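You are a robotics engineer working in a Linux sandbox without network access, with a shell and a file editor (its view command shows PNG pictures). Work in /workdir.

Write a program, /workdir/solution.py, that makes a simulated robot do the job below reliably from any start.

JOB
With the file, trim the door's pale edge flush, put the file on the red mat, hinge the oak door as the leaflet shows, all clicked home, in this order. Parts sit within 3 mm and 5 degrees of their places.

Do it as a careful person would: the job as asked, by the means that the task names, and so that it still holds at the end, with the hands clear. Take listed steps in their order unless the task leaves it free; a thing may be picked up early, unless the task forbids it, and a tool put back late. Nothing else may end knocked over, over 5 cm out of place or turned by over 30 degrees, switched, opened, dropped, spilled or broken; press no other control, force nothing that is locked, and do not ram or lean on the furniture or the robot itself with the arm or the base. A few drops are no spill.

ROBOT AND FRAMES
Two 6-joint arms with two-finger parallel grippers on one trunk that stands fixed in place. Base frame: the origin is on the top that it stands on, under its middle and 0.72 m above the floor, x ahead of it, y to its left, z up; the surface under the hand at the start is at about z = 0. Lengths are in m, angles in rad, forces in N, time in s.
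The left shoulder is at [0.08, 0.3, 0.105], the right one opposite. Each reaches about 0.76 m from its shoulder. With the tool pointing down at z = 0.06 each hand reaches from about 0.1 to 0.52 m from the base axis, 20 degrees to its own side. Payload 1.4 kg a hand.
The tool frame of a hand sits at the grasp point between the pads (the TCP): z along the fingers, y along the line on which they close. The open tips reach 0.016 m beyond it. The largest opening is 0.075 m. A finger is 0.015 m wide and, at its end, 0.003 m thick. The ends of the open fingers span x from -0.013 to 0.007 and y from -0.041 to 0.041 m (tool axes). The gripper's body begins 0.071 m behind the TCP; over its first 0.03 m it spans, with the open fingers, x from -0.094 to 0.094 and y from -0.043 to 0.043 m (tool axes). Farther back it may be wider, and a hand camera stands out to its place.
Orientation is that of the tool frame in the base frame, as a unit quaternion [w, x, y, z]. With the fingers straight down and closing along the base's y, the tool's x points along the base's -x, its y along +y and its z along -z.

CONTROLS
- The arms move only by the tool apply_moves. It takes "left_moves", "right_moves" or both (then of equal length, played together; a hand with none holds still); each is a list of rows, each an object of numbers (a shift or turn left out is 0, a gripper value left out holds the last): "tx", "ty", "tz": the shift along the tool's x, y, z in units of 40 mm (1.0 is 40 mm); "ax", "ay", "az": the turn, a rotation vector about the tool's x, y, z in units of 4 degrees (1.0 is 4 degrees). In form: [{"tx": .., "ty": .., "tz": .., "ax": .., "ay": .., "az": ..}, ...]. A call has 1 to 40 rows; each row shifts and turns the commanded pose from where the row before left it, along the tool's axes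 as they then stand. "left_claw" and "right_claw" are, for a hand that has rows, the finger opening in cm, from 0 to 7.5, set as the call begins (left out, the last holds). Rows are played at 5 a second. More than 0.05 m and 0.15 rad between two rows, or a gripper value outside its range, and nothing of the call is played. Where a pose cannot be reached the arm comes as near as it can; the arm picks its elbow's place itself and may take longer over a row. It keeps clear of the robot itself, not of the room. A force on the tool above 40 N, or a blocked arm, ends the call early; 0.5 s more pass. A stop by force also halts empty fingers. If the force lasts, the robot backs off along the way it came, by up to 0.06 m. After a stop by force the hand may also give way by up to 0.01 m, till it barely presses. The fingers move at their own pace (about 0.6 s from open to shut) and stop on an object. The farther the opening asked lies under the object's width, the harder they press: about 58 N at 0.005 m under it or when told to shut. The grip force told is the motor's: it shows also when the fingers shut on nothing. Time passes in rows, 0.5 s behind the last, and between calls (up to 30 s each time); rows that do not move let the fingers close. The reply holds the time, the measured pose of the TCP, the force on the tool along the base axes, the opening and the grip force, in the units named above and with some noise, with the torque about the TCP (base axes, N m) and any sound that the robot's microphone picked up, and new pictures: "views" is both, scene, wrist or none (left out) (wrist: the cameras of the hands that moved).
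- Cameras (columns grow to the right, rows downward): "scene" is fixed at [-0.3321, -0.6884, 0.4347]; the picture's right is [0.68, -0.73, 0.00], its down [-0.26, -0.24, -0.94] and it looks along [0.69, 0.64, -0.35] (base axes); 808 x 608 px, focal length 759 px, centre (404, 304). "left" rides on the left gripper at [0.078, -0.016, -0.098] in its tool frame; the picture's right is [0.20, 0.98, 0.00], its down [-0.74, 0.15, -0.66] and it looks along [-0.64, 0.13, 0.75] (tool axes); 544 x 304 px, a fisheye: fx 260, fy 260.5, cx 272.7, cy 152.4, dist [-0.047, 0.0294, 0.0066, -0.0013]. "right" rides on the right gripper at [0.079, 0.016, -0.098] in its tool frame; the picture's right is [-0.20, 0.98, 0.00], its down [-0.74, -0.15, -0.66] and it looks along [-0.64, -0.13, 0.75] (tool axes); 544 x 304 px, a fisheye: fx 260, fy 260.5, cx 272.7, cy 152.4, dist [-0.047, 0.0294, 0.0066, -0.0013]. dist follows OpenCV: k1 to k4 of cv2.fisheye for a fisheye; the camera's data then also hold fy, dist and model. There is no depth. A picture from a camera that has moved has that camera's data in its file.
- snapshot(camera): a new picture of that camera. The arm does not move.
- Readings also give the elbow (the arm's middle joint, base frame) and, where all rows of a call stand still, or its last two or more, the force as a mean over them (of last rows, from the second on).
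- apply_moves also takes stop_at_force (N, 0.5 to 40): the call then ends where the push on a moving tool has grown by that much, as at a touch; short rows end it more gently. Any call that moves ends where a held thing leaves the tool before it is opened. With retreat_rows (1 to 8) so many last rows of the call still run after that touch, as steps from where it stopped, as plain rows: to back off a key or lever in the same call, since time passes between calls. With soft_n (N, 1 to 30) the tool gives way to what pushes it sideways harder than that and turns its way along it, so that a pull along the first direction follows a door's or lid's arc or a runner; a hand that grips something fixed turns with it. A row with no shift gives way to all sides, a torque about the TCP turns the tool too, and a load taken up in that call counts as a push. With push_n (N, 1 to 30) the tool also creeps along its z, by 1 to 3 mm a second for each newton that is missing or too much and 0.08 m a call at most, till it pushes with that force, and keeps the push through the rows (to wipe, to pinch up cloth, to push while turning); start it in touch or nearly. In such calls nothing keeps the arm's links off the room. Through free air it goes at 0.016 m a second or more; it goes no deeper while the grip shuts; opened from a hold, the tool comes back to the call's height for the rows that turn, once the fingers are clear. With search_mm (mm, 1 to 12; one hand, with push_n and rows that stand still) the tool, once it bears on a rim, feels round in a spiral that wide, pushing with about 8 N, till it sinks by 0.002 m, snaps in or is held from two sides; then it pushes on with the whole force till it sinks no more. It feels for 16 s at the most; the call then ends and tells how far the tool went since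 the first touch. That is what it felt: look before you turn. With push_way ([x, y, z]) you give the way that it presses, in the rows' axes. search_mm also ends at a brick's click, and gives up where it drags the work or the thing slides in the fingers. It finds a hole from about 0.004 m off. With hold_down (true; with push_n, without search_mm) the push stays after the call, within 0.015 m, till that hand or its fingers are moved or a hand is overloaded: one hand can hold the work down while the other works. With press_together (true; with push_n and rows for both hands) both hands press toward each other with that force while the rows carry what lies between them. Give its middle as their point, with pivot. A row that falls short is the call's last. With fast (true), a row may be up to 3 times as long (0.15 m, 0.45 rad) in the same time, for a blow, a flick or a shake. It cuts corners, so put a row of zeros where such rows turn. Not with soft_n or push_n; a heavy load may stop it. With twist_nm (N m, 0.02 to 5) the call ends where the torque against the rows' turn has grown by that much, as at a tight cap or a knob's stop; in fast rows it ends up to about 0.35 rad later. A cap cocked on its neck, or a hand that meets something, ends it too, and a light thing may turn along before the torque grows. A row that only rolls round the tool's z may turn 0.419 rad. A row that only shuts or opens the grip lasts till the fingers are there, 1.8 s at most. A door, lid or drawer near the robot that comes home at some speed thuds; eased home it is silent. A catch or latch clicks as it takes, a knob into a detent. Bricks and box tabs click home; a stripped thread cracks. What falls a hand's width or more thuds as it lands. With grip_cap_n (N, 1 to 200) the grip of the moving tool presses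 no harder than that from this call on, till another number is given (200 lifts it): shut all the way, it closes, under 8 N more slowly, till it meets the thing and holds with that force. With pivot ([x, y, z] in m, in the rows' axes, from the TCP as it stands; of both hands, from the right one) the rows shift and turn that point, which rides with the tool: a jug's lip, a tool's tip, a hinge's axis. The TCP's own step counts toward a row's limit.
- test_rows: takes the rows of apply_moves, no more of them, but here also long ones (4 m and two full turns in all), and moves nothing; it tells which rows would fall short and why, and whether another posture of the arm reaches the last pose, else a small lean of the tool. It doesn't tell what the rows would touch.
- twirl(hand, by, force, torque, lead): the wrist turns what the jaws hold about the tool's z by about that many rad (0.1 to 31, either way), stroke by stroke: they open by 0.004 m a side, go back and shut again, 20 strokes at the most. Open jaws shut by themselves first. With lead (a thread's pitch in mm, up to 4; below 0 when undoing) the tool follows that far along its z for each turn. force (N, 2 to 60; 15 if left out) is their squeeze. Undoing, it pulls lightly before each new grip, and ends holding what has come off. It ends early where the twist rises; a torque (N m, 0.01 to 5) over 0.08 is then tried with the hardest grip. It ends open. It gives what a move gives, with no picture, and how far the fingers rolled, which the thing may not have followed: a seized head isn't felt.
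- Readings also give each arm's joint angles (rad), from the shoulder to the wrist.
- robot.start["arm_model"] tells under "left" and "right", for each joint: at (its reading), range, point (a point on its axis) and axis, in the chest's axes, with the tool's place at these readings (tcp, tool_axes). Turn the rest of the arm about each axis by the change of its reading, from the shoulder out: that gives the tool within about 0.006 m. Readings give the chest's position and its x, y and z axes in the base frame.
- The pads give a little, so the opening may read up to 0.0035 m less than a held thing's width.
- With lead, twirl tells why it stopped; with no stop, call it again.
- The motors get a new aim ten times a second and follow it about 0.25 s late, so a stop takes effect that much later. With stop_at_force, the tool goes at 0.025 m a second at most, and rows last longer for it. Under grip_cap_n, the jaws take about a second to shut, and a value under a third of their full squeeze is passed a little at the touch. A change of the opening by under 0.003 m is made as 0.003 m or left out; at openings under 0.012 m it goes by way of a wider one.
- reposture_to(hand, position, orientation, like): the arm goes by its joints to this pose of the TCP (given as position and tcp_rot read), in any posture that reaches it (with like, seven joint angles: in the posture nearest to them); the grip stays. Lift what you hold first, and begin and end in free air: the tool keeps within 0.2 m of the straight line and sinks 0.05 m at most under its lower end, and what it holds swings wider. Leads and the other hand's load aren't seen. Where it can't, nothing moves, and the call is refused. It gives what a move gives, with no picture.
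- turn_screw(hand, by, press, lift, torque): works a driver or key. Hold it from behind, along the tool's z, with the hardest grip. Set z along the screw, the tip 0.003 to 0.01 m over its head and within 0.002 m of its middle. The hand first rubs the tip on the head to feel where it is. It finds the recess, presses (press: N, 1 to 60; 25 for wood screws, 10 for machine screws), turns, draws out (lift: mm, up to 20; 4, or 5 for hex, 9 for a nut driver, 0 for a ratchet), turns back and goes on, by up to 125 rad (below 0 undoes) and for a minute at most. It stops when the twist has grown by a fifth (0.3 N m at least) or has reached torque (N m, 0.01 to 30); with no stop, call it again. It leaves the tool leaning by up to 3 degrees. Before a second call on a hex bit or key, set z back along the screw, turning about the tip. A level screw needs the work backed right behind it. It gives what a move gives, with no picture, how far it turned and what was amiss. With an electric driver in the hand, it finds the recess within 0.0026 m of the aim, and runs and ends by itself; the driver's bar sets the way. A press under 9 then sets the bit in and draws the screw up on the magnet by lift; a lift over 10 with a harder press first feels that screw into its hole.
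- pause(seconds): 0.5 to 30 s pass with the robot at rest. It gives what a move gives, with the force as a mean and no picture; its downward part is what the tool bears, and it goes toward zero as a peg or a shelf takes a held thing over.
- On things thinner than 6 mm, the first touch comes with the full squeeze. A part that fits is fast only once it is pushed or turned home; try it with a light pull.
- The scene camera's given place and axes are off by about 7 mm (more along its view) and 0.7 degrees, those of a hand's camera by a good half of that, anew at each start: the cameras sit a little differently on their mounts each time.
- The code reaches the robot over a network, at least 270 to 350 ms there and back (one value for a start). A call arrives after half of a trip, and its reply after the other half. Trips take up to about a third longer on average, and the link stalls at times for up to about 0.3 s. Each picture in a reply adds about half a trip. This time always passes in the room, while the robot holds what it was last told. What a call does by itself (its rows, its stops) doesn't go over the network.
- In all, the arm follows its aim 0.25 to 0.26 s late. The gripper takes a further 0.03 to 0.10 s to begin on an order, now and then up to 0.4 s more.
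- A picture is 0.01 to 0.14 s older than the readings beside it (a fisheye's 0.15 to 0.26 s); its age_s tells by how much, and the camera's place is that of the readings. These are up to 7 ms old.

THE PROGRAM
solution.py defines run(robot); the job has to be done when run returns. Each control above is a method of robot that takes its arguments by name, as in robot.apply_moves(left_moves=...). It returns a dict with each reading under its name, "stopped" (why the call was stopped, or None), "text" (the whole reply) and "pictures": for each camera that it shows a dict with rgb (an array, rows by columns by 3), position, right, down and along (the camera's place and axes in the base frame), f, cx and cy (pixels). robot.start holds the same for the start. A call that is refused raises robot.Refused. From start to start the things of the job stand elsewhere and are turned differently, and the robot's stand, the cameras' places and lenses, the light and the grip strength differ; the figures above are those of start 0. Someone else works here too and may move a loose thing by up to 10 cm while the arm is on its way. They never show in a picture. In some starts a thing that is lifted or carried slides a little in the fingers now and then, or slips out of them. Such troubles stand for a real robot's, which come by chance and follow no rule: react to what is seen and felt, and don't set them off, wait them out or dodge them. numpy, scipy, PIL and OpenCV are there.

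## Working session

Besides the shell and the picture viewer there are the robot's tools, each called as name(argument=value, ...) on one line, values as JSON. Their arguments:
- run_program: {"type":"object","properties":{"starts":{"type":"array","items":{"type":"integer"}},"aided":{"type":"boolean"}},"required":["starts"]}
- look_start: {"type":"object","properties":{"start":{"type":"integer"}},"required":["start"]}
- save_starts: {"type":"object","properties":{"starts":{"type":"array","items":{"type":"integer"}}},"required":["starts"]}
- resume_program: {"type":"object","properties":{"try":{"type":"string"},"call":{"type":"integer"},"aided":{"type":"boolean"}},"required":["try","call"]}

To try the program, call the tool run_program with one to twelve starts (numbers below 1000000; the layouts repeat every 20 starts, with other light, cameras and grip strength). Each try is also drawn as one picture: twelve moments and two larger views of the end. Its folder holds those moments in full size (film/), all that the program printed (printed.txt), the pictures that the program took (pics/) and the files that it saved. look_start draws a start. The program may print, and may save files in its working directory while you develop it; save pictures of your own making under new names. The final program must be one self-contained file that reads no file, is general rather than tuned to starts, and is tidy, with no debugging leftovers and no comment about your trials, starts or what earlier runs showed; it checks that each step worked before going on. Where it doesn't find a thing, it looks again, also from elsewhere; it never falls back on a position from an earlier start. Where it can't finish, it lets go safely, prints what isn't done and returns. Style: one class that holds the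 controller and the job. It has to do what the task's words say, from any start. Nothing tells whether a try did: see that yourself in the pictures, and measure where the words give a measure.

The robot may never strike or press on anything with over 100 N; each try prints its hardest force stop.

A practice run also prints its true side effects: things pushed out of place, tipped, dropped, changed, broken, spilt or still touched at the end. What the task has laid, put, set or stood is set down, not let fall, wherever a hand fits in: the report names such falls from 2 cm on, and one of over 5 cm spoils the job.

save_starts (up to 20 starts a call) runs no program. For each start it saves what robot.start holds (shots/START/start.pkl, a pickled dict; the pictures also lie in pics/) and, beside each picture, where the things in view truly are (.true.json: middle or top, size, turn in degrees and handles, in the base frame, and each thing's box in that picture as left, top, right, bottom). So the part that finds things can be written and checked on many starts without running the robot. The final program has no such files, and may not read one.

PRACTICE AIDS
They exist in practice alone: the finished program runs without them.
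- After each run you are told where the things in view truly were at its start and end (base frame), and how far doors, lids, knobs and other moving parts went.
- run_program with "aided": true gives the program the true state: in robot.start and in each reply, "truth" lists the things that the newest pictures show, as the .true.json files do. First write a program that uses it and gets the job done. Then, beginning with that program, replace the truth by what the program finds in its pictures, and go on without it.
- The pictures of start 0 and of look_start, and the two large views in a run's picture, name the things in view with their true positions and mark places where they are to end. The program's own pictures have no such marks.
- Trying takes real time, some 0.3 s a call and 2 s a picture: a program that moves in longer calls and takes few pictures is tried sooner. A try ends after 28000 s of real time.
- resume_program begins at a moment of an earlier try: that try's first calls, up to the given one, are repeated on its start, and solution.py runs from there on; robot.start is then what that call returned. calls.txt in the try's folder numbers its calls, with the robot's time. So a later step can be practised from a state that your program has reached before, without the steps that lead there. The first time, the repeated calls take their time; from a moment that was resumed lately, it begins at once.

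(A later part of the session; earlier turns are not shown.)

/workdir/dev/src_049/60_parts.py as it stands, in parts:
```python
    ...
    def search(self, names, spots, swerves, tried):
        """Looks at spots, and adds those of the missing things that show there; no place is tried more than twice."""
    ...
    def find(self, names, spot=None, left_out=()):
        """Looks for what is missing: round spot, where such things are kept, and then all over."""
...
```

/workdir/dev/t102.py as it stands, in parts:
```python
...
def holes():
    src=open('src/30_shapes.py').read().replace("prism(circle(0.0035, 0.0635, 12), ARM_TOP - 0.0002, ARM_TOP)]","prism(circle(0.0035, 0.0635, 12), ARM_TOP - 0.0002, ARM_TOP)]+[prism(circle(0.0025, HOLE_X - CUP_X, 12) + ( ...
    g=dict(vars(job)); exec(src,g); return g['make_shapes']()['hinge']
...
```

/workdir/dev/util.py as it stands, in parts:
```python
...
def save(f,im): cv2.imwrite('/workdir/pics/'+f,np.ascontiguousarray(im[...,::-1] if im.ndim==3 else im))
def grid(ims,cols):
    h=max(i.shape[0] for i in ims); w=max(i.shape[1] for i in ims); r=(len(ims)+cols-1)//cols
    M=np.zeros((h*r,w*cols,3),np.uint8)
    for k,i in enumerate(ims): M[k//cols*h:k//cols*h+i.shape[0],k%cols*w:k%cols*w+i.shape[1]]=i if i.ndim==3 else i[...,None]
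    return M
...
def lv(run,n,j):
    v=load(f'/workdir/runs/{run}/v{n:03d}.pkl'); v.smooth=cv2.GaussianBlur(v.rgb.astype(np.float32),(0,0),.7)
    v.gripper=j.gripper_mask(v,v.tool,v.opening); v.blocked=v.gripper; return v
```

View /workdir/pics/a.png

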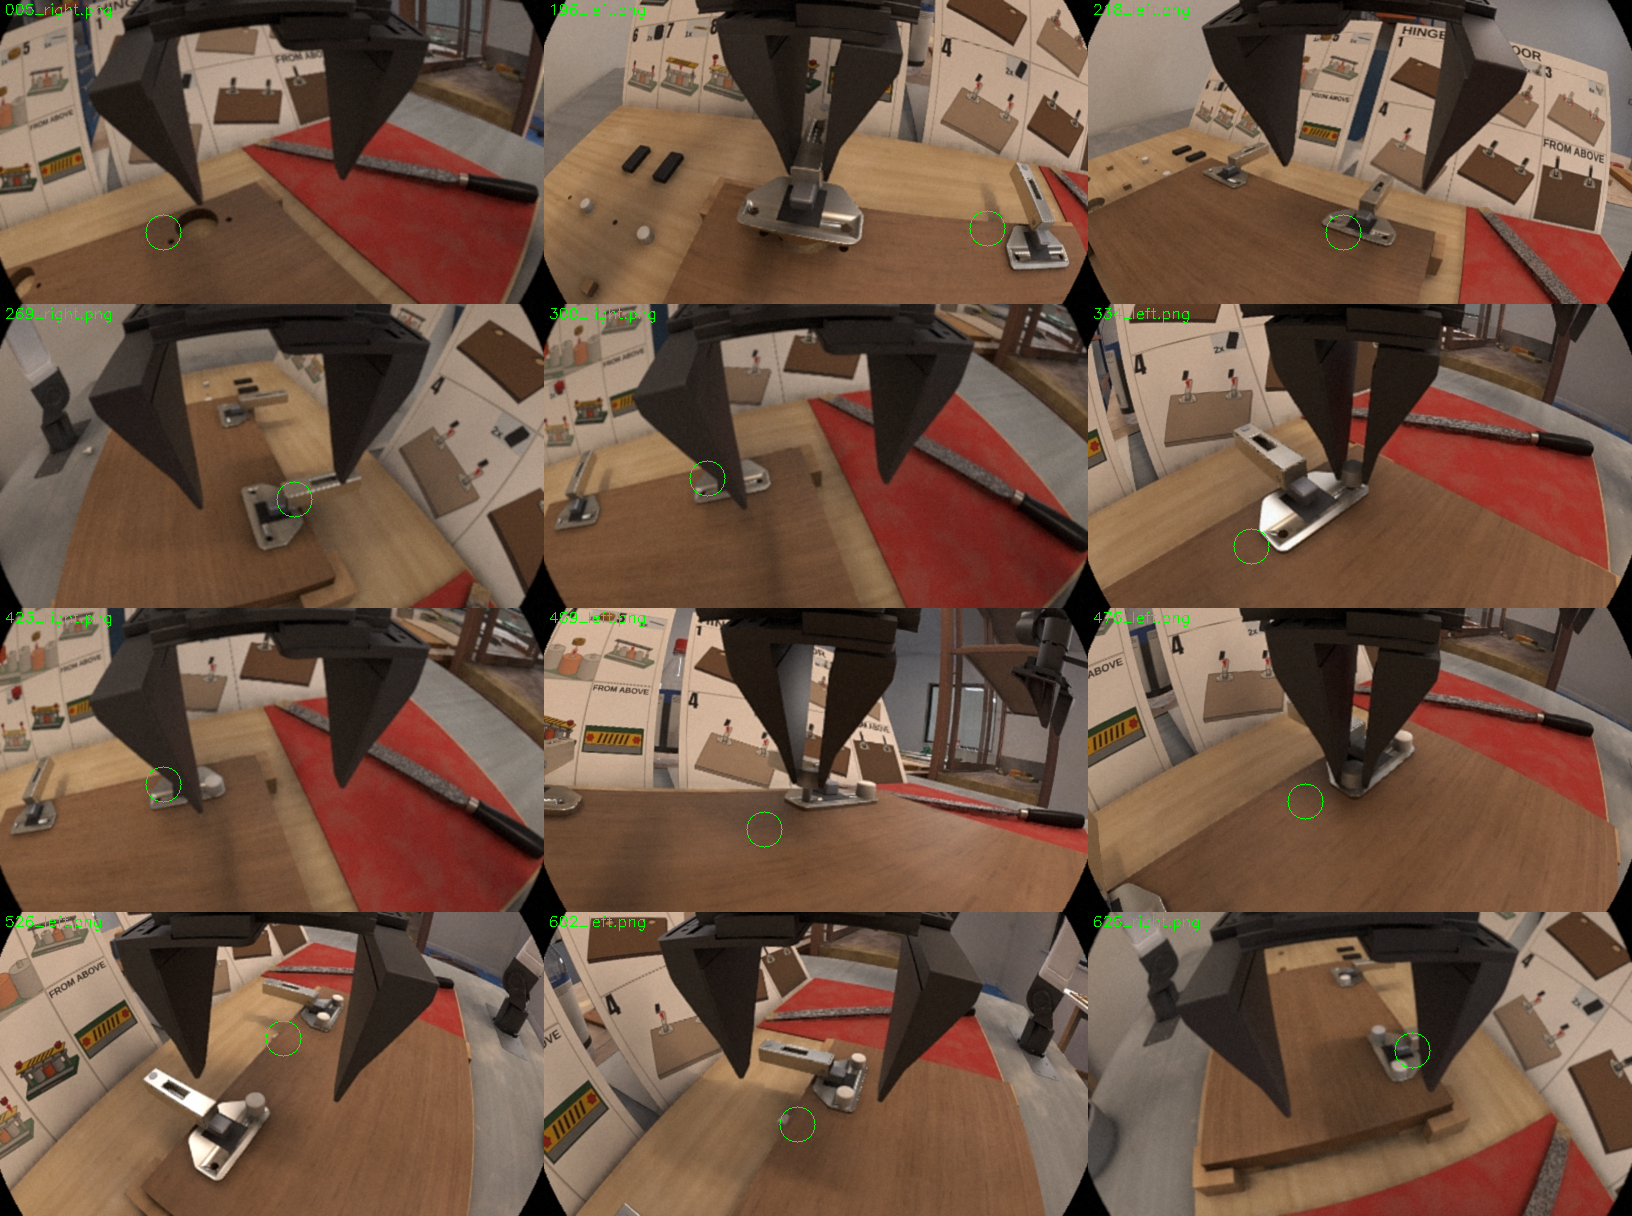

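```bash
cd /workdir/dev; cat > t140.py <<'E'
from util import *
import glob,sys
d='/workdir/runs/'+sys.argv[1]; ims=[]
for n in sys.argv[2].split(','):
    for f in glob.glob(d+'/pics/%s_*.png'%n):
        im=cv2.imread(f)[::-1,::-1,::-1].copy(); cv2.putText(im,f.split('/')[-1],(4,14),0,.5,(0,255,0)); ims.append(im)
save('a.png',grid(ims,3))
E
python t140.py 049_start2005 201,205,212,216,217,218,263,264,267; cat ../runs/049_start2005/pics/205_left.json | head -c 900; echo; sed -n 185,216p ../runs/049_start2005/calls.txt | tr '\n' ';'; cat src/60_parts.py
```

```text
{"position": [0.3116, 0.4187, 0.1348], "right": [-0.972, -0.2347, 0.0109], "down": [-0.1267, 0.5627, 0.8169], "along": [-0.1978, 0.7926, -0.5767], "f": 260.0, "cx": 272.7, "cy": 152.4, "fy": 260.5, "dist": [-0.047, 0.0294, 0.0066, -0.0013], "model": "fisheye", "age_s": 0.224}
185 844.1 s apply_moves;186 850.5 s apply_moves;187 857.3 s apply_moves;188 863.7 s apply_moves;189 870.5 s apply_moves;190 878.1 s apply_moves;191 885.8 s apply_moves;192 890.3 s apply_moves;193 901.1 s apply_moves;194 907.8 s apply_moves;195 917.1 s apply_moves;196 918.6 s apply_moves;197 926.8 s apply_moves;198 935.7 s apply_moves;199 936.9 s apply_moves;200 946.5 s apply_moves;201 947.5 s apply_moves;202 954.7 s apply_moves;203 962.5 s apply_moves;204 965.4 s apply_moves;205 969.3 s apply_moves;206 972.5 s apply_moves;207 979.2 s apply_moves;208 982.7 s apply_moves;209 986.2 s apply_moves;210 989.4 s apply_moves;211 995.7 s apply_moves;212 1002.5 s apply_moves;213 1007.1 s apply_moves;214 1012.0 s apply_moves;215 1030.1 s apply_moves;216 1036.9 s apply_moves;    # ------------------------------------------------------------------ finding things

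    def table_grid(self, height):
        """Points 2 mm apart, at that height over table, board and door."""
        grid = plane_grid(np.arange(-0.4, 0.22, 0.002), np.arange(-0.6, 0.7, 0.002), 0.0)
        grid[..., 2] = cv2.morphologyEx(height_under(self.floor, grid), cv2.MORPH_CLOSE, np.ones((23, 23))) + height
        return grid

    def fit_near(self, shape, views, ground, spot, spread, hints=()):
        """The best pose of a part near spot in the views, and the share of its edges that they confirm."""
        windows = [make_window(view, spot, shape.radius + 1.5 * spread + 0.004) for view in views]
        count, fits = int(2000 + spread ** 2 * 1e7), []
        rests = shape.rests[np.isfinite(shape.rest_costs) | self.fallen]
        starts = [rest_guesses(shape, rest, spot, spread, count, self.floor, self.random) for rest in rests]
        for frames in starts + [hint[None] for hint in hints]:
            fits.append(fit_shape(shape, windows, frames, lambda tried: rest_cost(shape, tried, self.floor, ground), self.random))
        frame, score = max(fits, key=lambda fit: fit[1])
        at_home = frame[2, 2] > 0.97 and length(HOLDERS[shape.name] - frame[:2, 3]).min() < 0.0025
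        return levelled(shape, frame), score / len(windows) / shape.table[..., 6].sum(-1).mean() + 0.04 * at_home

    def fit_again(self, shape, view, frame, freedom, spread):
        """Like fit_near, for one view of a part that can have moved only a little, in the ways that freedom allows."""
        window = make_window(view, apply(frame, shape.middle), shape.radius + 3 * spread)
        scale, middle = np.repeat([1, 1 / (shape.radius + 0.006)], 3) * spread, frame @ pose(shape.middle)
        whole = max(edge_match(shape, window, frame[None], 2)[1][0], 0.3 * shape.table[..., 6].sum(-1).mean())

        def cost(tried):
            off = length(twist_between(middle, tried @ pose(shape.middle)) / scale)
            return 0.06 * whole * np.sqrt(off ** 2 + 0.03)

        twists = self.random.normal(size=(1500, 6)) * scale * freedom * self.random.random((1500, 1)) * 1.5
        best, _ = fit_shape(shape, [window], nudged(middle, twists) @ pose(-shape.middle), cost, self.random, freedom)
        return best, fit_score(shape, [window], best[None], 2)[0] / whole

    def fit_held(self, part, view):
        """How a hinge has shifted and turned in the fingers since it was taken, and the share that confirms it."""
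        shape, spreads = part.shape, np.array([0.002, 0.001, 0.002, 1, 0.17, 1])
        window = make_window(view, apply(view.tool @ part.taken, shape.middle), shape.radius + 0.012)
        window.back, freedom = window.back @ view.tool, IN_FINGERS + 0.5 * np.eye(6)[1]
        pinched, whole = shifted(part.taken, -PINCH), shape.table[..., 6].sum(-1).mean()

        def cost(tried):
            return 0.006 * whole * length(twist_between(pose(PINCH), tried @ inverse(pinched)) / spreads) ** 2

        twists = self.random.normal(size=(4000, 6)) * spreads * (freedom > 0) * self.random.random((4000, 1)) * 1.7
        best, _ = fit_shape(shape, [window], nudged(pose(PINCH), twists) @ pinched, cost, self.random, freedom)
        return best, fit_score(shape, [window], best[None], 2)[0] / whole

    def fit_file(self, views):
        """The file's pose, by its black handle and grey blade, and how well they show."""
        grid, floor = self.table_grid(0.012), widened(self.floor, 6)
        disc = cv2.getStructuringElement(cv2.MORPH_ELLIPSE, (19, 19))
        dark = np.max([cv2.morphologyEx(colours[..., 0] * seen, cv2.MORPH_BLACKHAT, disc) * seen
                       for colours, seen in (grid_colours(view, grid) for view in views)], 0)
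        handles = grid[widened(dark, 5) > min(0.45, 0.9 * dark.max())]
        places = handles[self.random.integers(len(handles), size=24000), :2]
        tried = np.c_[places, self.random.uniform(0, 360, 24000), 0 * places]
        for stage, scatter in enumerate((10, 6, 3, 1.5, 1, 0)):
            spots = tried[:, :3] * (1, 1, 0) + 0.135 * turn_about(EZ, tried[:, 2])[..., 0]
            frames = laid_file(spots, tried[:, 2], floor) @ pose(np.outer(tried[:, 3], EZ), turn_about(EY, tried[:, 4]))
            shares = file_match(views, frames, 0.002 * (stage > 0), 0.023) - np.abs(tried[:, 3:]) @ (30, 0.05)
            best = np.argsort(-shares - (file_match(views, frames, 0.006, 0.017) if stage > 1 else 0))[:40]
            leans = (self.random.random((3200, 1)) < 0.4 * (stage > 0)) * (0, 0, 0, 0.0005, 0.3) + (0.001, 0.001, 0.4, 0, 0)
            tried = np.repeat(tried[best], 80, 0) + self.random.normal(size=(3200, 5)) * scatter * leans
        return frames[best[0]] @ pose(handle_shift(views, frames[best[0]]) * EX), shares[best[0]]

    def known(self, name):
        return [part for part in self.parts if part.shape.name == name]

    def missing(self, name):
        return len(self.known(name)) < (1 if name == "file" else len(HOLDERS[name]))

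    def forget(self, part):
        self.parts = [other for other in self.parts if other is not part]

    def is_free(self, spot, margin, without=None):
        """Whether spot lies clear of the known things, the robot's own feet, the door's corner blocks and the leaflets."""
        solids = [(apply(inverse(part.pose), spot), solid.corners) for part in self.parts if part is not without
                  for solid in part.shape.solids]
        taken = any(length(point - np.clip(point, corners.min(0), corners.max(0))) < margin for point, corners in solids)
        on_plate = any((np.abs(spot - self.foot(hand))[:2] < (0.045, 0.108)).all() for hand in HANDS)
        on_block = length(np.abs(spot - (DOOR_X, 0, DOOR_TOP)) - (*DOOR_HALF, 0)) < 0.022
        from_pole = apply(self.board, spot)[:2]
        return not (taken or on_plate or on_block or spot[0] > 0.17 or from_pole[0] < 0 or length(from_pole) < 0.06)

    def candidates(self, shape, views, lost_at):
        """Poses in which the views may show such a thing, the likeliest first."""
        if shape.name == "file":
            frame, share = self.fit_file(views)
            return [frame] if share > 0.18 else []
        grid, spread = self.table_grid(0.012), 0.028 if shape.name == "hinge" else 0.011
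        patches = [patch for view in views for patch in blobs(view, grid, 1 if shape.name == "pin" else -1)]
        homes = [pose((*middle, BOARD_TOP)) for middle in HOLDERS[shape.name]]
        spots = [(apply(frame, shape.middle), 0.002, [frame]) for frame in homes]
        for spot in lost_at + [spot for _, spot in sorted(patches, key=lambda patch: -patch[0])]:
            if all(length(spot - other) > spread for other, _, hints in spots if not hints) and self.is_free(spot, 0.007):
                spots.append((spot, spread, []))
        fits, ground = [], widened(self.ground(), 2)
        for spot, reach, hints in spots[:18]:
            shown = [in_sight(view, ring(spot + 0.006 * EZ, 0.014, 8)[0]).mean() for view in views]
            near = sorted((length(view.frame[:3, 3] - spot) / shown[i], i) for i, view in enumerate(views) if shown[i] > 0.3)
            near = [views[i] for distance, i in near[:3] if distance < 1.35 * near[0][0]]
            if near and not any(length(apply(frame, shape.middle) - spot) < shape.radius for share, frame in fits if share > 0.2):
                frame, share = self.fit_near(shape, near, ground, spot, reach, hints)
                if share > -0.02 and not hints:
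                    frame, share = self.fit_near(shape, near, ground, apply(frame, shape.middle), 0.008, [frame])
                fits.append((share + 0.02 * (len(near) - 1), frame))
        frames = np.array([frame for share, frame in sorted(fits, key=lambda fit: -fit[0]) if share > 0.08]).reshape(-1, 4, 4)
        middles = apply(frames, shape.middle)
        repeats = np.tril(length(middles[:, None] - middles) < 0.008, -1).any(1)
        return [frame for frame, spot in zip(frames[~repeats], middles[~repeats]) if self.is_free(spot, 0.006)][:6]

    def examine(self, part):
        """Settles a loose thing's pose by close views from two sides; tells whether it is there."""
        shape, spot = part.shape, apply(part.pose, part.shape.middle)
        if shape.name == "file":
            views = self.views_of(apply(part.pose, -0.09 * EX), (-25, 25), 0.27)
            frame, share = self.fit_file(views) if views else (None, 0)
        else:
            views, ground = self.views_of(spot, (-45, 45), 0.18), widened(self.ground(part), 2)
            frame, share = self.fit_near(shape, views, ground, spot, 0.008, [part.pose]) if views else (None, 0)
        self.note("examine", part, frame, share)
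        if share < SURE[shape.name]:
            return part.in_hole
        moved = apply(frame, shape.middle) - spot
        part.in_hole &= length(moved[:2]) < 0.004 and frame[2, 2] > 0.985
        part.trusted &= length(moved) < 0.004
        part.pose, part.sharp = frame, shape.name == "file" or part.in_hole or self.is_free(spot + moved, 0.005, part)
        return part.sharp

    def search(self, names, spots, swerves, tried):
        """Looks at spots, and adds those of the missing things that show there; no place is tried more than twice."""
        if not any(map(self.missing, names)):
            return
        spots = [np.r_[spot[:2], height_under(self.floor, np.array(spot)) + 0.01] for spot in spots]
        views = [view for spot in spots for view in self.views_of(spot, swerves, 0.25)]
        for name in filter(self.missing, names if views else ()):
            shape, before = self.shapes[name], len(tried)
            for frame in self.candidates(shape, views, spots if len(swerves) > 1 else []):
                spot = apply(frame, shape.middle)
                times = sum(1 + (i >= before) for i, other in enumerate(tried) if length(spot - other) < 0.008)
                if self.missing(name) and self.is_free(spot, 0.006) and times < 2:
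                    part = Record(shape=shape, pose=frame, sharp=False, trusted=False, in_hole=False, seated=False,
                                  in_hand=None, misses=0, pushes=0)
                    self.parts.append(part)
                    tried.append(spot)
                    if not self.examine(part):
                        self.forget(part)

    def find(self, names, spot=None, left_out=()):
        """Looks for what is missing: round spot, where such things are kept, and then all over."""
        tried = 2 * list(left_out)
        if spot is not None:
            self.search(names, [spot], (-50, 0, 50), tried)
        self.search(names, [(-0.05, MAT_Y)] if names == ["file"] else NEAR_SPOTS, (0,), tried)
        for swerve in (35, -35):
            self.search(names, self.foot("left")[:2] + FOOT_SPOTS, (swerve,), tried)
            self.search(names, FAR_SPOTS, (-swerve / 2,), tried)
            self.search(names, NEAR_SPOTS[::-1], (swerve,), tried)

    def find_again(self, part, spot):
        self.forget(part)
        self.find([part.shape.name], spot)

    def note(self, *a):
        pass
```

View /workdir/pics/a.png

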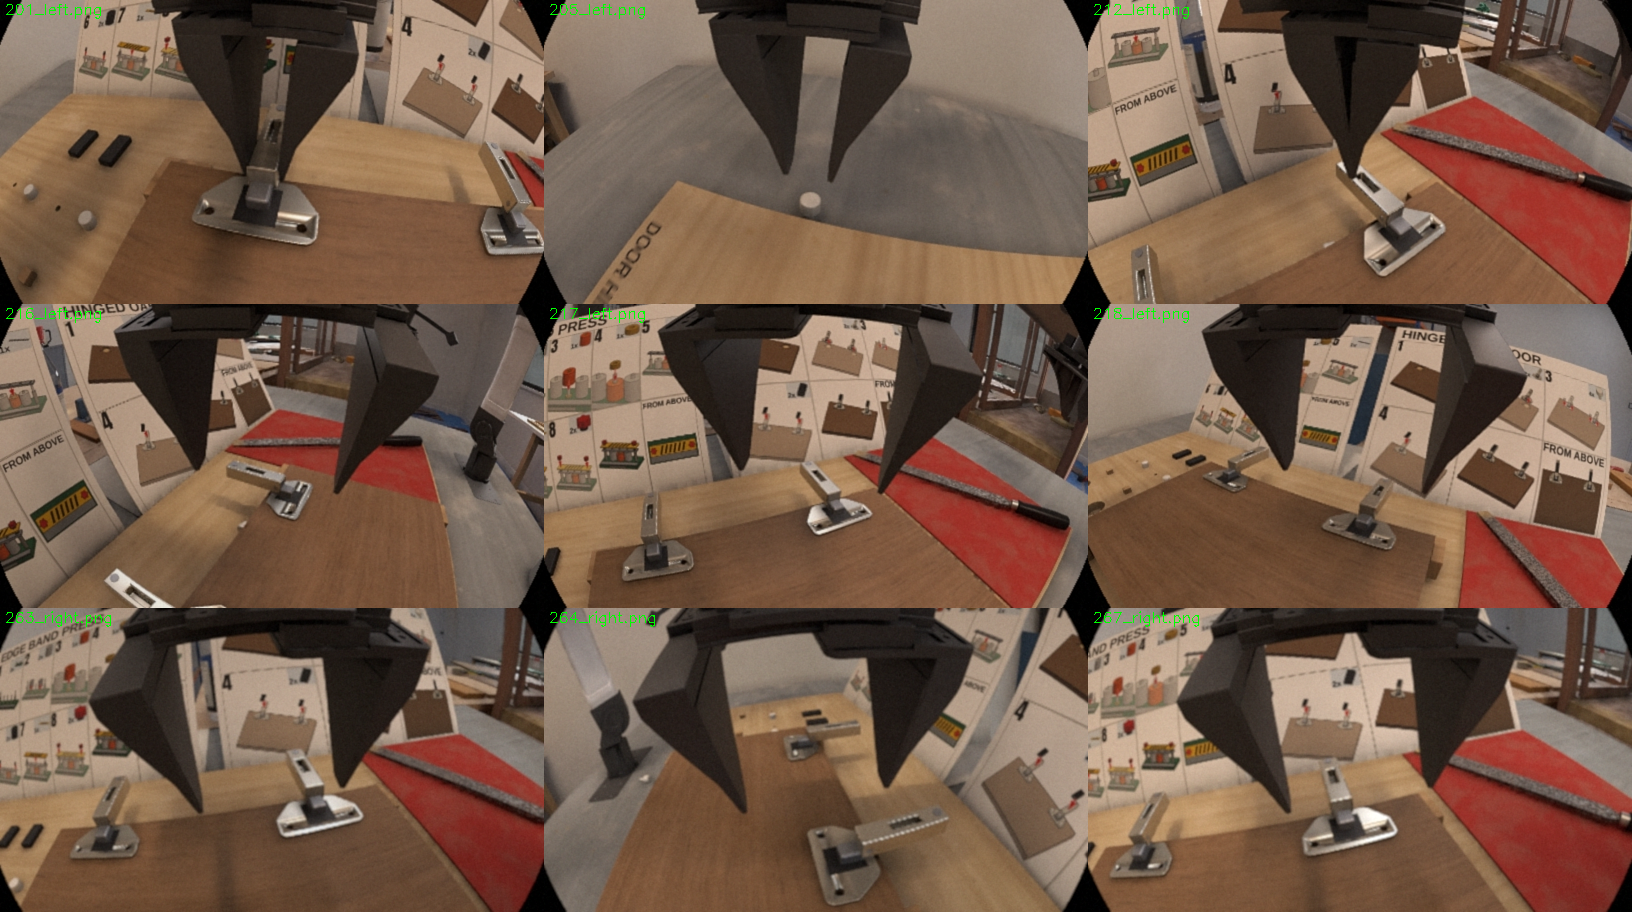

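```bash
cd /workdir/dev; cat src/47_room.py; grep -n "def " src/50_sight.py src/45_moves.py src/20_pictures.py
```

```text
    # ------------------------------------------------------------------ keeping clear of things

    def ground(self, without=None):
        """The heights of the floor and of the known things that lie on it."""
        things = np.zeros_like(self.floor)
        solids = [apply(part.pose, solid.corners) for part in self.parts for solid in part.shape.solids
                  if part is not without and part.in_hand is None]
        for corners in sorted(solids, key=lambda corners: corners[:, 2].max()):
            draw_level(things, corners[:, :2], corners[:, 2].max())
        return np.maximum(self.floor, things)

    def room(self, without=None, margin=1):
        """Height maps of all that stands on the table: a tight and a loose one for poses, and one for routes.

        The tight one keeps that margin (mm) round the things on the ground; below 0 the fingers may brush them.
        """
        ground, (tall, feet) = self.ground(without), np.zeros((2,) + MAP_SIZE, np.float32)
        leaflets = np.arange(MAP_SIZE[0]) / 1000 + MAP_CORNER[0] - BOARD_HALF[0] + 0.002
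        tall += np.clip(2.7 * leaflets, 0, 0.3)[:, None]
        tall[:, round(1000 * (WALL_Y - MAP_CORNER[1])):] = 0.6
        for hand in HANDS:
            draw_level(tall, rectangle(-0.035, 0.035, 0.095), 0.004, self.foot(hand)[:2])
            draw_level(tall, circle(0.051), 0.3, self.foot(hand)[:2])
            draw_level(feet, rectangle(-0.045, 0.045, 0.113), 0.075, self.foot(hand)[:2])
        draw_level(tall, circle(0.055), 0.5, inverse(self.board)[:2, 3])
        maps = [np.maximum(widened(ground, cells), widened(tall, more)) for cells, more in ((margin, 7), (4, 10), (12, 0))]
        return maps[:2] + [np.maximum(maps[2], feet)]

    def way_up(self, tools, distance):
        """The way on which each tool pose is left by that distance: up, and next to an arm's foot then slanting outward."""
        offsets = (tools[..., None, :3, 3] - [self.foot(hand) for hand in HANDS]) * (1, 1, 0)
        offsets[..., 1] -= np.clip(offsets[..., 1], -0.075, 0.075)
        slants = np.clip((0.085 - length(offsets)) / 0.03, 0, 1) * np.clip((distance - 0.01) / 0.02, 0, 1)
        return EZ + (unit(offsets) * slants[..., None]).sum(-2)

    def backed_off(self, tools, distance):
        """The tool poses taken that far away, as nearly on their way up as the planes of the fingers allow."""
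        way, closing = self.way_up(tools, distance), tools[..., :3, 1]
        return shifted(tools, distance * unit(way - (way * closing).sum(-1, keepdims=True) * closing))

    def gripper_points(self, tools, openings):
        openings = np.asarray(openings)[..., None, None]
        return apply(tools, self.gripper.points + openings / 2 * self.gripper.sides[:, None] * EY)

    def elbow_room(self, hand, joints, openings):
        """How far the hand stays from the limit that the robot keeps round itself, and from the other arm."""
        arm = self.arms[hand]
        mirror = np.array([1, np.sign(arm.points[0, 1]), 1])
        balls = np.vstack([HAND_BALLS, FINGER_BALLS, FINGER_BALLS * (1, -1, 1, 1)])
        sides = np.repeat((0, 0.5, -0.5), (len(HAND_BALLS), len(FINGER_BALLS), len(FINGER_BALLS)))[:, None] * EY
        middles = apply(self.chain(arm, joints)[0], (balls[:, :3] + np.asarray(openings)[..., None, None] * sides) * mirror)
        other = middles - arm.points[0] * (1, -1, 0)
        gaps = length(other - np.minimum(other[..., 2:], 0.35) * EZ) - np.interp(other[..., 2], (0.02, 0.1), (0.04, 0.075))
        middles[..., 1] = np.abs(middles[..., 1])
        for ball in BODY_BALLS:
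            gaps = np.minimum(gaps, length(middles - ball[:3]) - ball[3])
        return (gaps - balls[:, 3]).min(-1)

    def pose_costs(self, hand, tools, openings, room, margin=0.0):
        """How awkward each tool pose is; infinite where it is out of reach or has less than margin under it."""
        costs, openings = np.full(len(tools), np.inf), np.broadcast_to(openings, len(tools))
        for first in range(0, len(tools), 4000):
            joints = self.solve(hand, tools[first:first + 4000], 0)
            some = np.flatnonzero(self.slack(hand, joints) > 0.05)
            some, joints = first + some, joints[some]
            above = self.backed_off(tools[some], 0.03)
            raised = self.solve(hand, above, 0)
            slack = np.minimum(self.slack(hand, joints), self.slack(hand, raised) + 0.03).clip(0.01)
            points = self.gripper_points(tools[some], openings[some]) - np.outer(self.gripper.margins, EZ)
            tight, loose = (gap_under(heights, points) - margin for heights in room[:2])
            free = self.elbow_room(hand, joints, openings[some])
            near = (free > 0) & (free < 0.03) & (tight > 0)
            for stage in self.solve(hand, self.backed_off(tools[some], 0.012), 0), raised:
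                free[near] = np.minimum(free[near], self.elbow_room(hand, stage[near], openings[some][near]))
            tight = np.minimum(tight, gap_under(room[0], points + (above - tools[some])[:, None, :3, 3]) + 0.01)
            lean = np.degrees(np.arccos(-tools[some, 2, 2].clip(-1, 1)))
            cost = 0.06 / slack + (lean / 45) ** 2 + 0.15 * joints[:, 5] ** 2 + 2 * np.clip(1 - free / 0.025, 0, 1)
            cost += np.clip(-loose / 0.002, 0, 1) + np.clip(1 - tight / 0.0015, 0, 1)
            costs[some] = np.where((tight > 0) & (free > 0) & (slack > 0.05), cost, np.inf)
        for other, tool in self.shunned:
            apart = length(tools[:, :3, 3] - tool[:3, 3]) / 0.03 + (3 - (tools * tool)[:, :3, :3].sum((1, 2))) / 0.15
            costs += 6 * np.clip(1 - apart, 0, 1) * (other == hand)
        return costs

    def route(self, hand, stations, claw, heights, margin):
        """Joint readings through these stations, raised so that margin stays under the gripper and what it holds."""
        arm = self.arms[hand]
        path = np.vstack([np.linspace(first, second, int(np.abs(second - first).max() / 0.07) + 2)
                          for first, second in zip(stations, stations[1:])])
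        tools = self.true_chain(hand, path)[0]
        points = self.gripper_points(tools, claw)
        if arm.held is not None:
            points = np.concatenate([points, apply(tools @ arm.held.in_hand, arm.held.shape.outline)], 1)
        lifts = np.clip(margin - gap_under(heights, points), 0, None)
        path = self.solve(hand, shifted(tools, cv2.dilate(lifts[:, None], np.ones((3, 1))) * EZ))
        path[:, 3] -= np.clip(path[:, 3] - arm.limits[3, 1] + 0.03, 0, 0.12)
        ways = np.vstack([np.linspace(stations[0], path[0], 4), path, np.linspace(path[-1], stations[-1], 4)])
        slack, free = self.slack(hand, ways), self.elbow_room(hand, ways, claw)
        fits = slack.min() > min(slack[0] - 0.005, 0.01) and free.min() > min(free[[0, -1]].min() - 0.002, 0.004)
        return np.vstack([path, stations[-1]]) if fits and lifts.max() < 0.14 else None

    def travel(self, hand, target, claw=None):
        """Takes the tool to target over all that is in its way, after the other hand has made room; a picture comes with it."""
        arm, other = self.arms[hand], HANDS[hand == "left"]
        if not self.arms[other].parked and not self.park(other):
            return False
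        path = self.find_route(hand, target, claw)
        if path is None and arm.held is None and not arm.parked and self.park(hand):
            path = self.find_route(hand, target, claw)
        if path is None:
            return False
        if claw is not None and claw < self.opening(hand) - 0.005 and self.elbow_room(hand, path, 0.075).min() < 0.02:
            self.send(hand, [], 1, rest=4, claw=claw)
        return self.take_route(hand, path, claw=claw, picture=True)

    def find_route(self, hand, target, claw=None):
        """Joint readings that lead to target, as directly and with as much room as there is; None if none do."""
        arm, heights = self.arms[hand], self.room()[2]
        arm.local, claw = np.eye(4), self.opening(hand) if claw is None else claw
        here, there = self.read_joints(hand), self.solve(hand, target)
        ends = np.array([self.tool(hand), target])
        if arm.held is not None and arm.held.shape.name == "file" and length(ends[1, :3, 3] - ends[0, :3, 3]) > 0.09:
            path = self.low_route(hand, target, heights)
            if path is not None:
                return path
        middle = self.solve(hand, tool_pose(self.foot(hand) + (0.26, 0, 0.14), 0, 15))
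        middle[0] = (here[0] + there[0]) / 2
        out, back = (np.r_[np.clip(0.5 * joints[0], -0.5, 0.5), joints[1:]] for joints in (here, there))
        wide, astern = (self.solve(hand, tools) for tools in (shifted(ends, (0.07, 0, 0.035)), ends @ pose(-0.06 * EZ)))
        for stations in ((), wide, [middle], (wide[0], middle), (middle, wide[1]), (out, middle, back), astern,
                         (astern[0], middle), (middle, astern[1])):
            for margin in (0.05, 0.025, 0.008) if arm.held is None else (0.022, 0.008):
                path = self.route(hand, (here, *stations, there), claw, heights, margin)
                if path is not None:
                    return path
        return None

    def low_route(self, hand, target, heights):
        """Of many bows to target, the one on which the long file stays lowest and clearest; None if none leads there."""
        file, start, here = self.arms[hand].held, self.tool(hand), self.read_joints(hand)
        x, y, yaws = combinations((0, -0.03, 0.03, 0.06), (0, 0.05, 0.1, 0.15), (0, -0.3, 0.25, 0.5))
        bows, sizes = np.c_[x, y, 0 * x, 0 * x, 0 * x, yaws], 0.05 * length(np.c_[x, y, 0.2 * yaws])
        shares, wide, least, best = np.linspace(0, 1, 7)[1:, None], widened(heights, 15), np.inf, None
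        for size, bow in zip(np.sort(sizes), bows[np.argsort(sizes)]):
            if size > least:
                break
            stations = self.solve(hand, nudged(start, shares * twist_between(start, target) + np.sin(np.pi * shares) * bow))
            path = self.route(hand, (here, *stations), self.opening(hand), heights, 0.016)
            if path is not None:
                tools = self.true_chain(hand, path)[0]
                near = gap_under(wide, apply(tools @ file.in_hand, file.shape.outline)) < -0.004
                cost = max(tools[:, 2, 3].max() - max(start[2, 3], target[2, 3]) - 0.008, 0) + 0.0015 * near.sum() + size
                least, best = (cost, path) if cost < least else (least, best)
        return best

    def take_route(self, hand, path, **options):
        """Follows a route, and keeps the part of it that was gone as a way back."""
        arm, here = self.arms[hand], self.read_joints(hand)
        done = self.follow(hand, path, 0.045, rest=2, **options)
        arm.aim = arm.aim - (0.35 * self.astray(hand) if done else 0)
        arm.parked = False
        arm.ways_back = [np.vstack([path[:length(path - self.read_joints(hand)).argmin()][::-1], here])] + arm.ways_back[:2]
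        return done

    def park(self, hand):
        """Takes the hand out of the way; where no route leads there, it first goes back the way it came."""
        arm, side = self.arms[hand], 1 if hand == "left" else -1
        for way_back in arm.ways_back + [None]:
            path = self.find_route(hand, tool_pose(self.foot(hand) + (0.22, side * 0.12, 0.18), side * 20, 18))
            arm.parked = path is not None and self.take_route(hand, path)
            if arm.parked or way_back is None:
                return arm.parked
            self.follow(hand, way_back, 0.045, rest=2)

    def gaze(self, hand, spot, swerve, distance, ahead=False):
        """A view of spot from about that distance; None if there is none.

        It looks about swerve degrees off the arm's own line or, with ahead, off the board's x axis.
        """
        way, eye = EX if ahead else spot - self.foot(hand), self.mount(hand)[:3, 3]
        turns, leans, choice = combinations(np.arange(-90, 91, 10.0), np.arange(-48, 41, 8.0), np.arange(6))
        scales, lows = np.array([(1, 1.12, 1.3, 1, 0.85, 0.7), (0, 0, 0, 1, 1, 1)])[:, choice.astype(int)]
        tools = tool_pose((0, 0, 0), np.degrees(np.arctan2(way[1], way[0])) + swerve + turns, 5 + leans + 12 * lows)
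        aims = eye + unit(TIP + np.outer(0.012 + 0.023 * lows, EX) - eye) * distance * scales[:, None]
        tools = shifted(tools, spot - apply(tools, aims[:, None])[:, 0])
        costs = self.pose_costs(hand, tools, 0.075, self.room(), 0.015) + np.abs(turns) / 20 + np.abs(leans) / 16
        costs += 8 * np.clip(scales - 1, 0, None) + 2 * np.clip(1 - scales, 0, None) + 0.6 * lows
        eyes = apply(tools, eye)
        costs[~unblocked(eyes, spot + 0.002 * EZ) | ahead & (unit(spot - eyes)[:, 0] < 0.38)] = np.inf
        if np.isfinite(costs.min()) and self.travel(hand, tools[costs.argmin()], 0.075):
            return self.look(hand)
        return None

    def nearest_hands(self, spot):
        """The hands in the order in which they suit a look at spot; one that is at work comes first if it can."""
        return sorted(HANDS, key=lambda hand: length(spot - self.foot(hand)) + 0.12 * self.arms[hand].parked)

    def views_of(self, spot, swerves, distance, ahead=False):
        """Views of spot from several sides, by the first hand that gets any."""
        for hand in self.nearest_hands(spot):
            views = list(filter(None, (self.gaze(hand, spot, swerve, distance, ahead) for swerve in swerves)))
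            if views:
                return views
        return []

src/50_sight.py:3:    def find_board(self, views, weights):
src/50_sight.py:22:    def gripper_mask(self, view, tool, opening):
src/50_sight.py:36:    def calibrate_mount(self, hand, picture):
src/50_sight.py:54:    def picture(self, hand):
src/50_sight.py:63:    def look(self, hand):
src/50_sight.py:99:    def hidden(self, view, tool):
src/50_sight.py:109:    def calibrate(self, hand):
src/50_sight.py:119:    def get_bearings(self):
src/45_moves.py:3:    def send(self, hand, aims, step, rest=0, claw=None, picture=False, **options):
src/45_moves.py:34:    def listen(self, reply):
src/45_moves.py:37:    def torques(self, hand, joints, spot=PINCH, forces=0):
src/45_moves.py:44:    def astray(self, hand):
src/45_moves.py:49:    def follow(self, hand, path, step, **options):
src/45_moves.py:64:    def move(self, hand, *targets, step=0.03, **options):
src/45_moves.py:69:    def swing(self, hand, *stations, **options):
src/45_moves.py:78:    def press(self, hand, spot, targets, forces, **options):
src/45_moves.py:88:    def settle(self, hand, target, within=0.0005, tries=5):
src/20_pictures.py:5:def make_view(picture, frame=None):
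src/20_pictures.py:13:def project(view, points, frame=None):
src/20_pictures.py:24:def sample(image, pixels, border=0, mode=cv2.INTER_LINEAR):
src/20_pictures.py:28:def fill_hull(mask, view, points):
src/20_pictures.py:33:def redness(rgb):
src/20_pictures.py:40:def find_tip(view, guess):
src/20_pictures.py:61:def board_edges(eye):
src/20_pictures.py:89:def edge_profiles(view, frame, reach):
src/20_pictures.py:108:def strongest_edges(steps, change, spread):
src/20_pictures.py:121:def camera_slopes(view, frame, points, normals):
src/20_pictures.py:129:def fit_board(view, doubt, twist, reaches):
src/20_pictures.py:150:def rough_twists(view, doubt, random):
```

```bash
cd /workdir/dev; grep -n "^def " src/20_pictures.py src/30_shapes.py src/10_geometry.py | cut -d: -f1,2,3 | sed 's/src\///' | tr '\n' ';'; echo; python - <<'E'
import re
s=open('src/20_pictures.py').read()+open('src/30_shapes.py').read()+open('src/10_geometry.py').read()
for name in ['unblocked','in_sight','make_window','edge_match','fit_score','grid_colours','blobs','rest_guesses','rest_cost']:
    m=re.search(r'^def %s\(.*?(?=^\S)'%name,s[s.index('def '+name):]+'\nX',re.S|re.M) if False else None
    i=s.index('def '+name+'('); j=s.find('\n\n\n',i); print(s[i:j]); print()
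E
```

```text
20_pictures.py:5:def make_view(picture, frame=None);20_pictures.py:13:def project(view, points, frame=None);20_pictures.py:24:def sample(image, pixels, border=0, mode=cv2.INTER_LINEAR);20_pictures.py:28:def fill_hull(mask, view, points);20_pictures.py:33:def redness(rgb);20_pictures.py:40:def find_tip(view, guess);20_pictures.py:61:def board_edges(eye);20_pictures.py:89:def edge_profiles(view, frame, reach);20_pictures.py:108:def strongest_edges(steps, change, spread);20_pictures.py:121:def camera_slopes(view, frame, points, normals);20_pictures.py:129:def fit_board(view, doubt, twist, reaches);20_pictures.py:150:def rough_twists(view, doubt, random);30_shapes.py:5:def rectangle(x_from, x_to, half_width);30_shapes.py:9:def circle(radius, x=0.0, count=20);30_shapes.py:13:def prism(outline, low, high, shade=0, axes=np.eye(3));30_shapes.py:26:def front_of(solids, points, way);30_shapes.py:38:def edge_table(solids, count, middle, radius);30_shapes.py:61:def make_grips(choices, turns);30_shapes.py:77:def make_shape(name, solids, count, rests, turns, grips, focus=None);30_shapes.py:94:def make_shapes();30_shapes.py:136:def make_gripper();30_shapes.py:152:def map_cells(points);30_shapes.py:156:def height_under(heights, points);30_shapes.py:161:def draw_level(heights, outline, height, middle=(0, 0));30_shapes.py:166:def make_floor();30_shapes.py:188:def widened(heights, cells);30_shapes.py:193:def gap_under(heights, points);30_shapes.py:197:def dropped(shape, frames, floor);30_shapes.py:202:def laid_file(spots, yaws, floor);30_shapes.py:213:def filing_contact(yaw);30_shapes.py:219:def filing_pose(y, yaw);30_shapes.py:233:def make_window(view, spot, radius, boxes=(BOARD_BOX, DOOR_BOX));30_shapes.py:261:def edge_match(shape, window, frames, level);30_shapes.py:276:def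 fit_score(shape, windows, frames, level);30_shapes.py:280:def best_turn(shape, view, pivot, axis, frame, angles, boxes=());30_shapes.py:289:def rest_cost(shape, frames, floor, ground);30_shapes.py:298:def fit_shape(shape, windows, frames, cost, random, freedom=np.ones(6), stages=((0, 40), (1, 14), (2, 5), (2, 2)));30_shapes.py:317:def rest_guesses(shape, rest, spot, spread, count, floor, random);30_shapes.py:325:def levelled(shape, frame);30_shapes.py:337:def in_sight(view, spots);30_shapes.py:345:def unblocked(eyes, spots);30_shapes.py:349:def grid_colours(view, grid);30_shapes.py:355:def file_match(views, frames, inner, outer);30_shapes.py:373:def handle_shift(views, frame);30_shapes.py:386:def ridge_heights(view, ys);30_shapes.py:397:def blobs(view, grid, shade);10_geometry.py:6:def turn(vector);10_geometry.py:12:def turn_about(axis, degrees);10_geometry.py:16:def turn_vector(matrix);10_geometry.py:20:def length(vector);10_geometry.py:24:def unit(vector);10_geometry.py:28:def pose(position=(0, 0, 0), rotation=np.eye(3));10_geometry.py:34:def inverse(frame);10_geometry.py:39:def apply(frame, points);10_geometry.py:46:def nudged(frame, twist);10_geometry.py:51:def shifted(frame, shift);10_geometry.py:55:def twist_between(first, second);10_geometry.py:60:def squared_up(axes);10_geometry.py:65:def heading(frame);10_geometry.py:70:def tool_pose(position, yaw=0.0, pitch=0.0);10_geometry.py:75:def combinations(*choices);10_geometry.py:80:def plane_grid(xs, ys, height);10_geometry.py:84:def line(first, second, step);10_geometry.py:92:def ring(middle, radius, count);10_geometry.py:99:def box_entry(eye, rays, low, high);
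def unblocked(eyes, spots):
    return np.minimum(box_entry(eyes, spots - eyes, *BOARD_BOX), box_entry(eyes, spots - eyes, *DOOR_BOX)) > 1

def in_sight(view, spots):
    """Whether neither the gripper nor the board hides these spots from the view."""
    eye, spots = view.frame[:3, 3], np.asarray(spots)
    hidden = sample(view.gripper, project(view, spots).reshape((1, 1, 2) if spots.ndim == 1 else (len(spots), -1, 2)),
                    1, cv2.INTER_NEAREST).reshape(spots.shape[:-1])
    return (hidden == 0) & unblocked(eye, spots)

def make_window(view, spot, radius, boxes=(BOARD_BOX, DOOR_BOX)):
    """What a view shows round spot, as a plain camera would see it: edge maps at three blurs.

    A map holds the way to the paler side, as long as the edge is sure, and how far the sight reaches.
    """
    eye, focal = view.frame[:3, 3], 300.0
    along = unit(spot - eye)
    right = unit(np.cross(view.frame[:3, 1], along))
    frame = pose(eye, np.c_[right, np.cross(along, right), along])
    half = int(min(focal * radius / length(spot - eye), 160)) + 6
    steps = np.arange(-half, half + 1) / focal
    rays = plane_grid(steps, steps, 1.0).transpose(1, 0, 2) @ frame[:3, :3].T
    pixels = project(view, eye + rays)
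    colours = sample(view.rgb, pixels, mode=cv2.INTER_CUBIC).astype(np.float32)
    light = cv2.GaussianBlur(colours, (0, 0), 5) + 12
    reach = np.min([box_entry(eye, rays, *box) for box in boxes], 0).clip(0, 2) + 0.001 if boxes else 2
    free = 1 - cv2.dilate(sample(view.gripper, pixels, 1, cv2.INTER_NEAREST), np.ones((5, 5), np.uint8))
    maps = []
    for blur in (3.0, 1.7, 0.9):
        smooth = cv2.GaussianBlur(colours, (0, 0), blur)
        slope = (cv2.Scharr(smooth, -1, 1, 0) + 1j * cv2.Scharr(smooth, -1, 0, 1)) * (blur + 1) / 16 / light
        way = np.sqrt((slope ** 2).mean(-1))
        way *= np.where((way * slope[..., 2].conj()).real < 0, -1, 1) * free
        way /= cv2.dilate(np.abs(way), np.ones((int(3 * blur) | 3,) * 2, np.uint8)) + 0.05
        maps.append(np.dstack([way.real, way.imag, reach * free]).astype(np.float32))
    return Record(back=inverse(frame), focal=focal, half=half, maps=maps)

def edge_match(shape, window, frames, level):
    """For each pose of the part: the length of its edges that the window confirms, and of those in sight (mm)."""
    local = (window.back @ frames).astype(np.float32)
    way = unit(-(apply(local, shape.middle)[:, None] @ local[:, :3, :3])[:, 0])
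    rows = shape.table[np.rint(np.degrees(np.arccos(way[:, 2].clip(-1, 1))) / 10).astype(int),
                       np.rint(np.degrees(np.arctan2(way[:, 1], way[:, 0])) / 10).astype(int) % 36]
    rows = rows[:, ::1 if level else 2]
    points, across = apply(local, rows[..., :3]), rows[..., 3:6] @ local[:, :2, :3].transpose(0, 2, 1)
    found = sample(window.maps[level], points[..., :2] * (window.focal / points[..., 2:]) + window.half)
    along = found[..., 0] * across[..., 0] + found[..., 1] * across[..., 1]
    along = np.where(rows[..., 7] > 0, np.maximum(along, 0), np.abs(along))
    weights = rows[..., 6] * (points[..., 2] < found[..., 2]) * (1 if level else 2)
    return (weights * along ** 3 / (found[..., 0] ** 2 + found[..., 1] ** 2 + 1e-6)).sum(1), weights.sum(1)

def fit_score(shape, windows, frames, level):
    return sum(np.dot((1, -0.3), edge_match(shape, window, frames, level)) for window in windows)

def grid_colours(view, grid):
    """The logarithms of the colours that the view shows on a grid, and where it shows them."""
    colours = np.log(cv2.GaussianBlur(sample(view.smooth, project(view, grid)), (0, 0), 1.1) + 12)
    return colours, in_sight(view, grid) & (length(grid - view.frame[:3, 3]) < 0.42)

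def blobs(view, grid, shade):
    """Small pale or dark patches on the grid that are less brown than wood, as (strength, spot)."""
    colours, seen = grid_colours(view, grid)
    image = shade * (colours[..., 2] if shade > 0 else colours.mean(2))
    around = np.maximum(*(cv2.morphologyEx(image, cv2.MORPH_OPEN, np.ones(size)) for size in ((27, 1), (1, 27))))
    if seen.sum() < 100:
        return []
    brown = colours[..., 0] - colours[..., 2]
    neutral = np.clip((max(np.percentile(brown[seen], 90), 0.45) - brown - 0.06) / 0.1, 0, 1)
    strength = cv2.GaussianBlur((image - around) * neutral * cv2.erode(np.uint8(seen), None), (0, 0), 2 - shade / 2)
    known = sample(cv2.erode(view.blocked, np.ones((7, 7), np.uint8)), project(view, grid), 1, cv2.INTER_NEAREST)
    peaks = (strength == cv2.dilate(strength, np.ones((9, 9)))) & (strength > 0.08) & (known == 0)
    return list(zip(strength[peaks], grid[peaks]))

def rest_guesses(shape, rest, spot, spread, count, floor, random):
    """Poses in which the part might lie within spread of spot."""
    leans = random.normal(size=(count, 3)) * (0.28, 0.28, 0) * (random.random((count, 1)) < 0.5)
    rotations = turn_about(EZ, random.uniform(0, 360, count)) @ turn(leans) @ rest
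    middles = spot + random.uniform(-spread, spread, (count, 3))
    return dropped(shape, pose(middles - rotations @ shape.middle, rotations), floor)

def rest_cost(shape, frames, floor, ground):
    """Counts against poses that sink into the floor, float or hang over the ground, lean or are upside down."""
    corners, give = apply(frames, shape.corners), 0.06 * shape.radius
    gaps = -gap_under(floor, corners) - give, gap_under(ground, corners) - give, gap_under(ground, frames[:, None, :3, 3]) - 0.018
    lean = np.degrees(np.arccos((frames[:, 2, :3] @ shape.ups.T).max(1).clip(-1, 1)))
    faults = (2000, 1000, 2000) @ np.clip(gaps, 0, 0.008) + np.minimum(lean / 3, 3) + 2 * (frames[:, 2, 2] < -0.9)
    return shape.radius * 80 * faults
```

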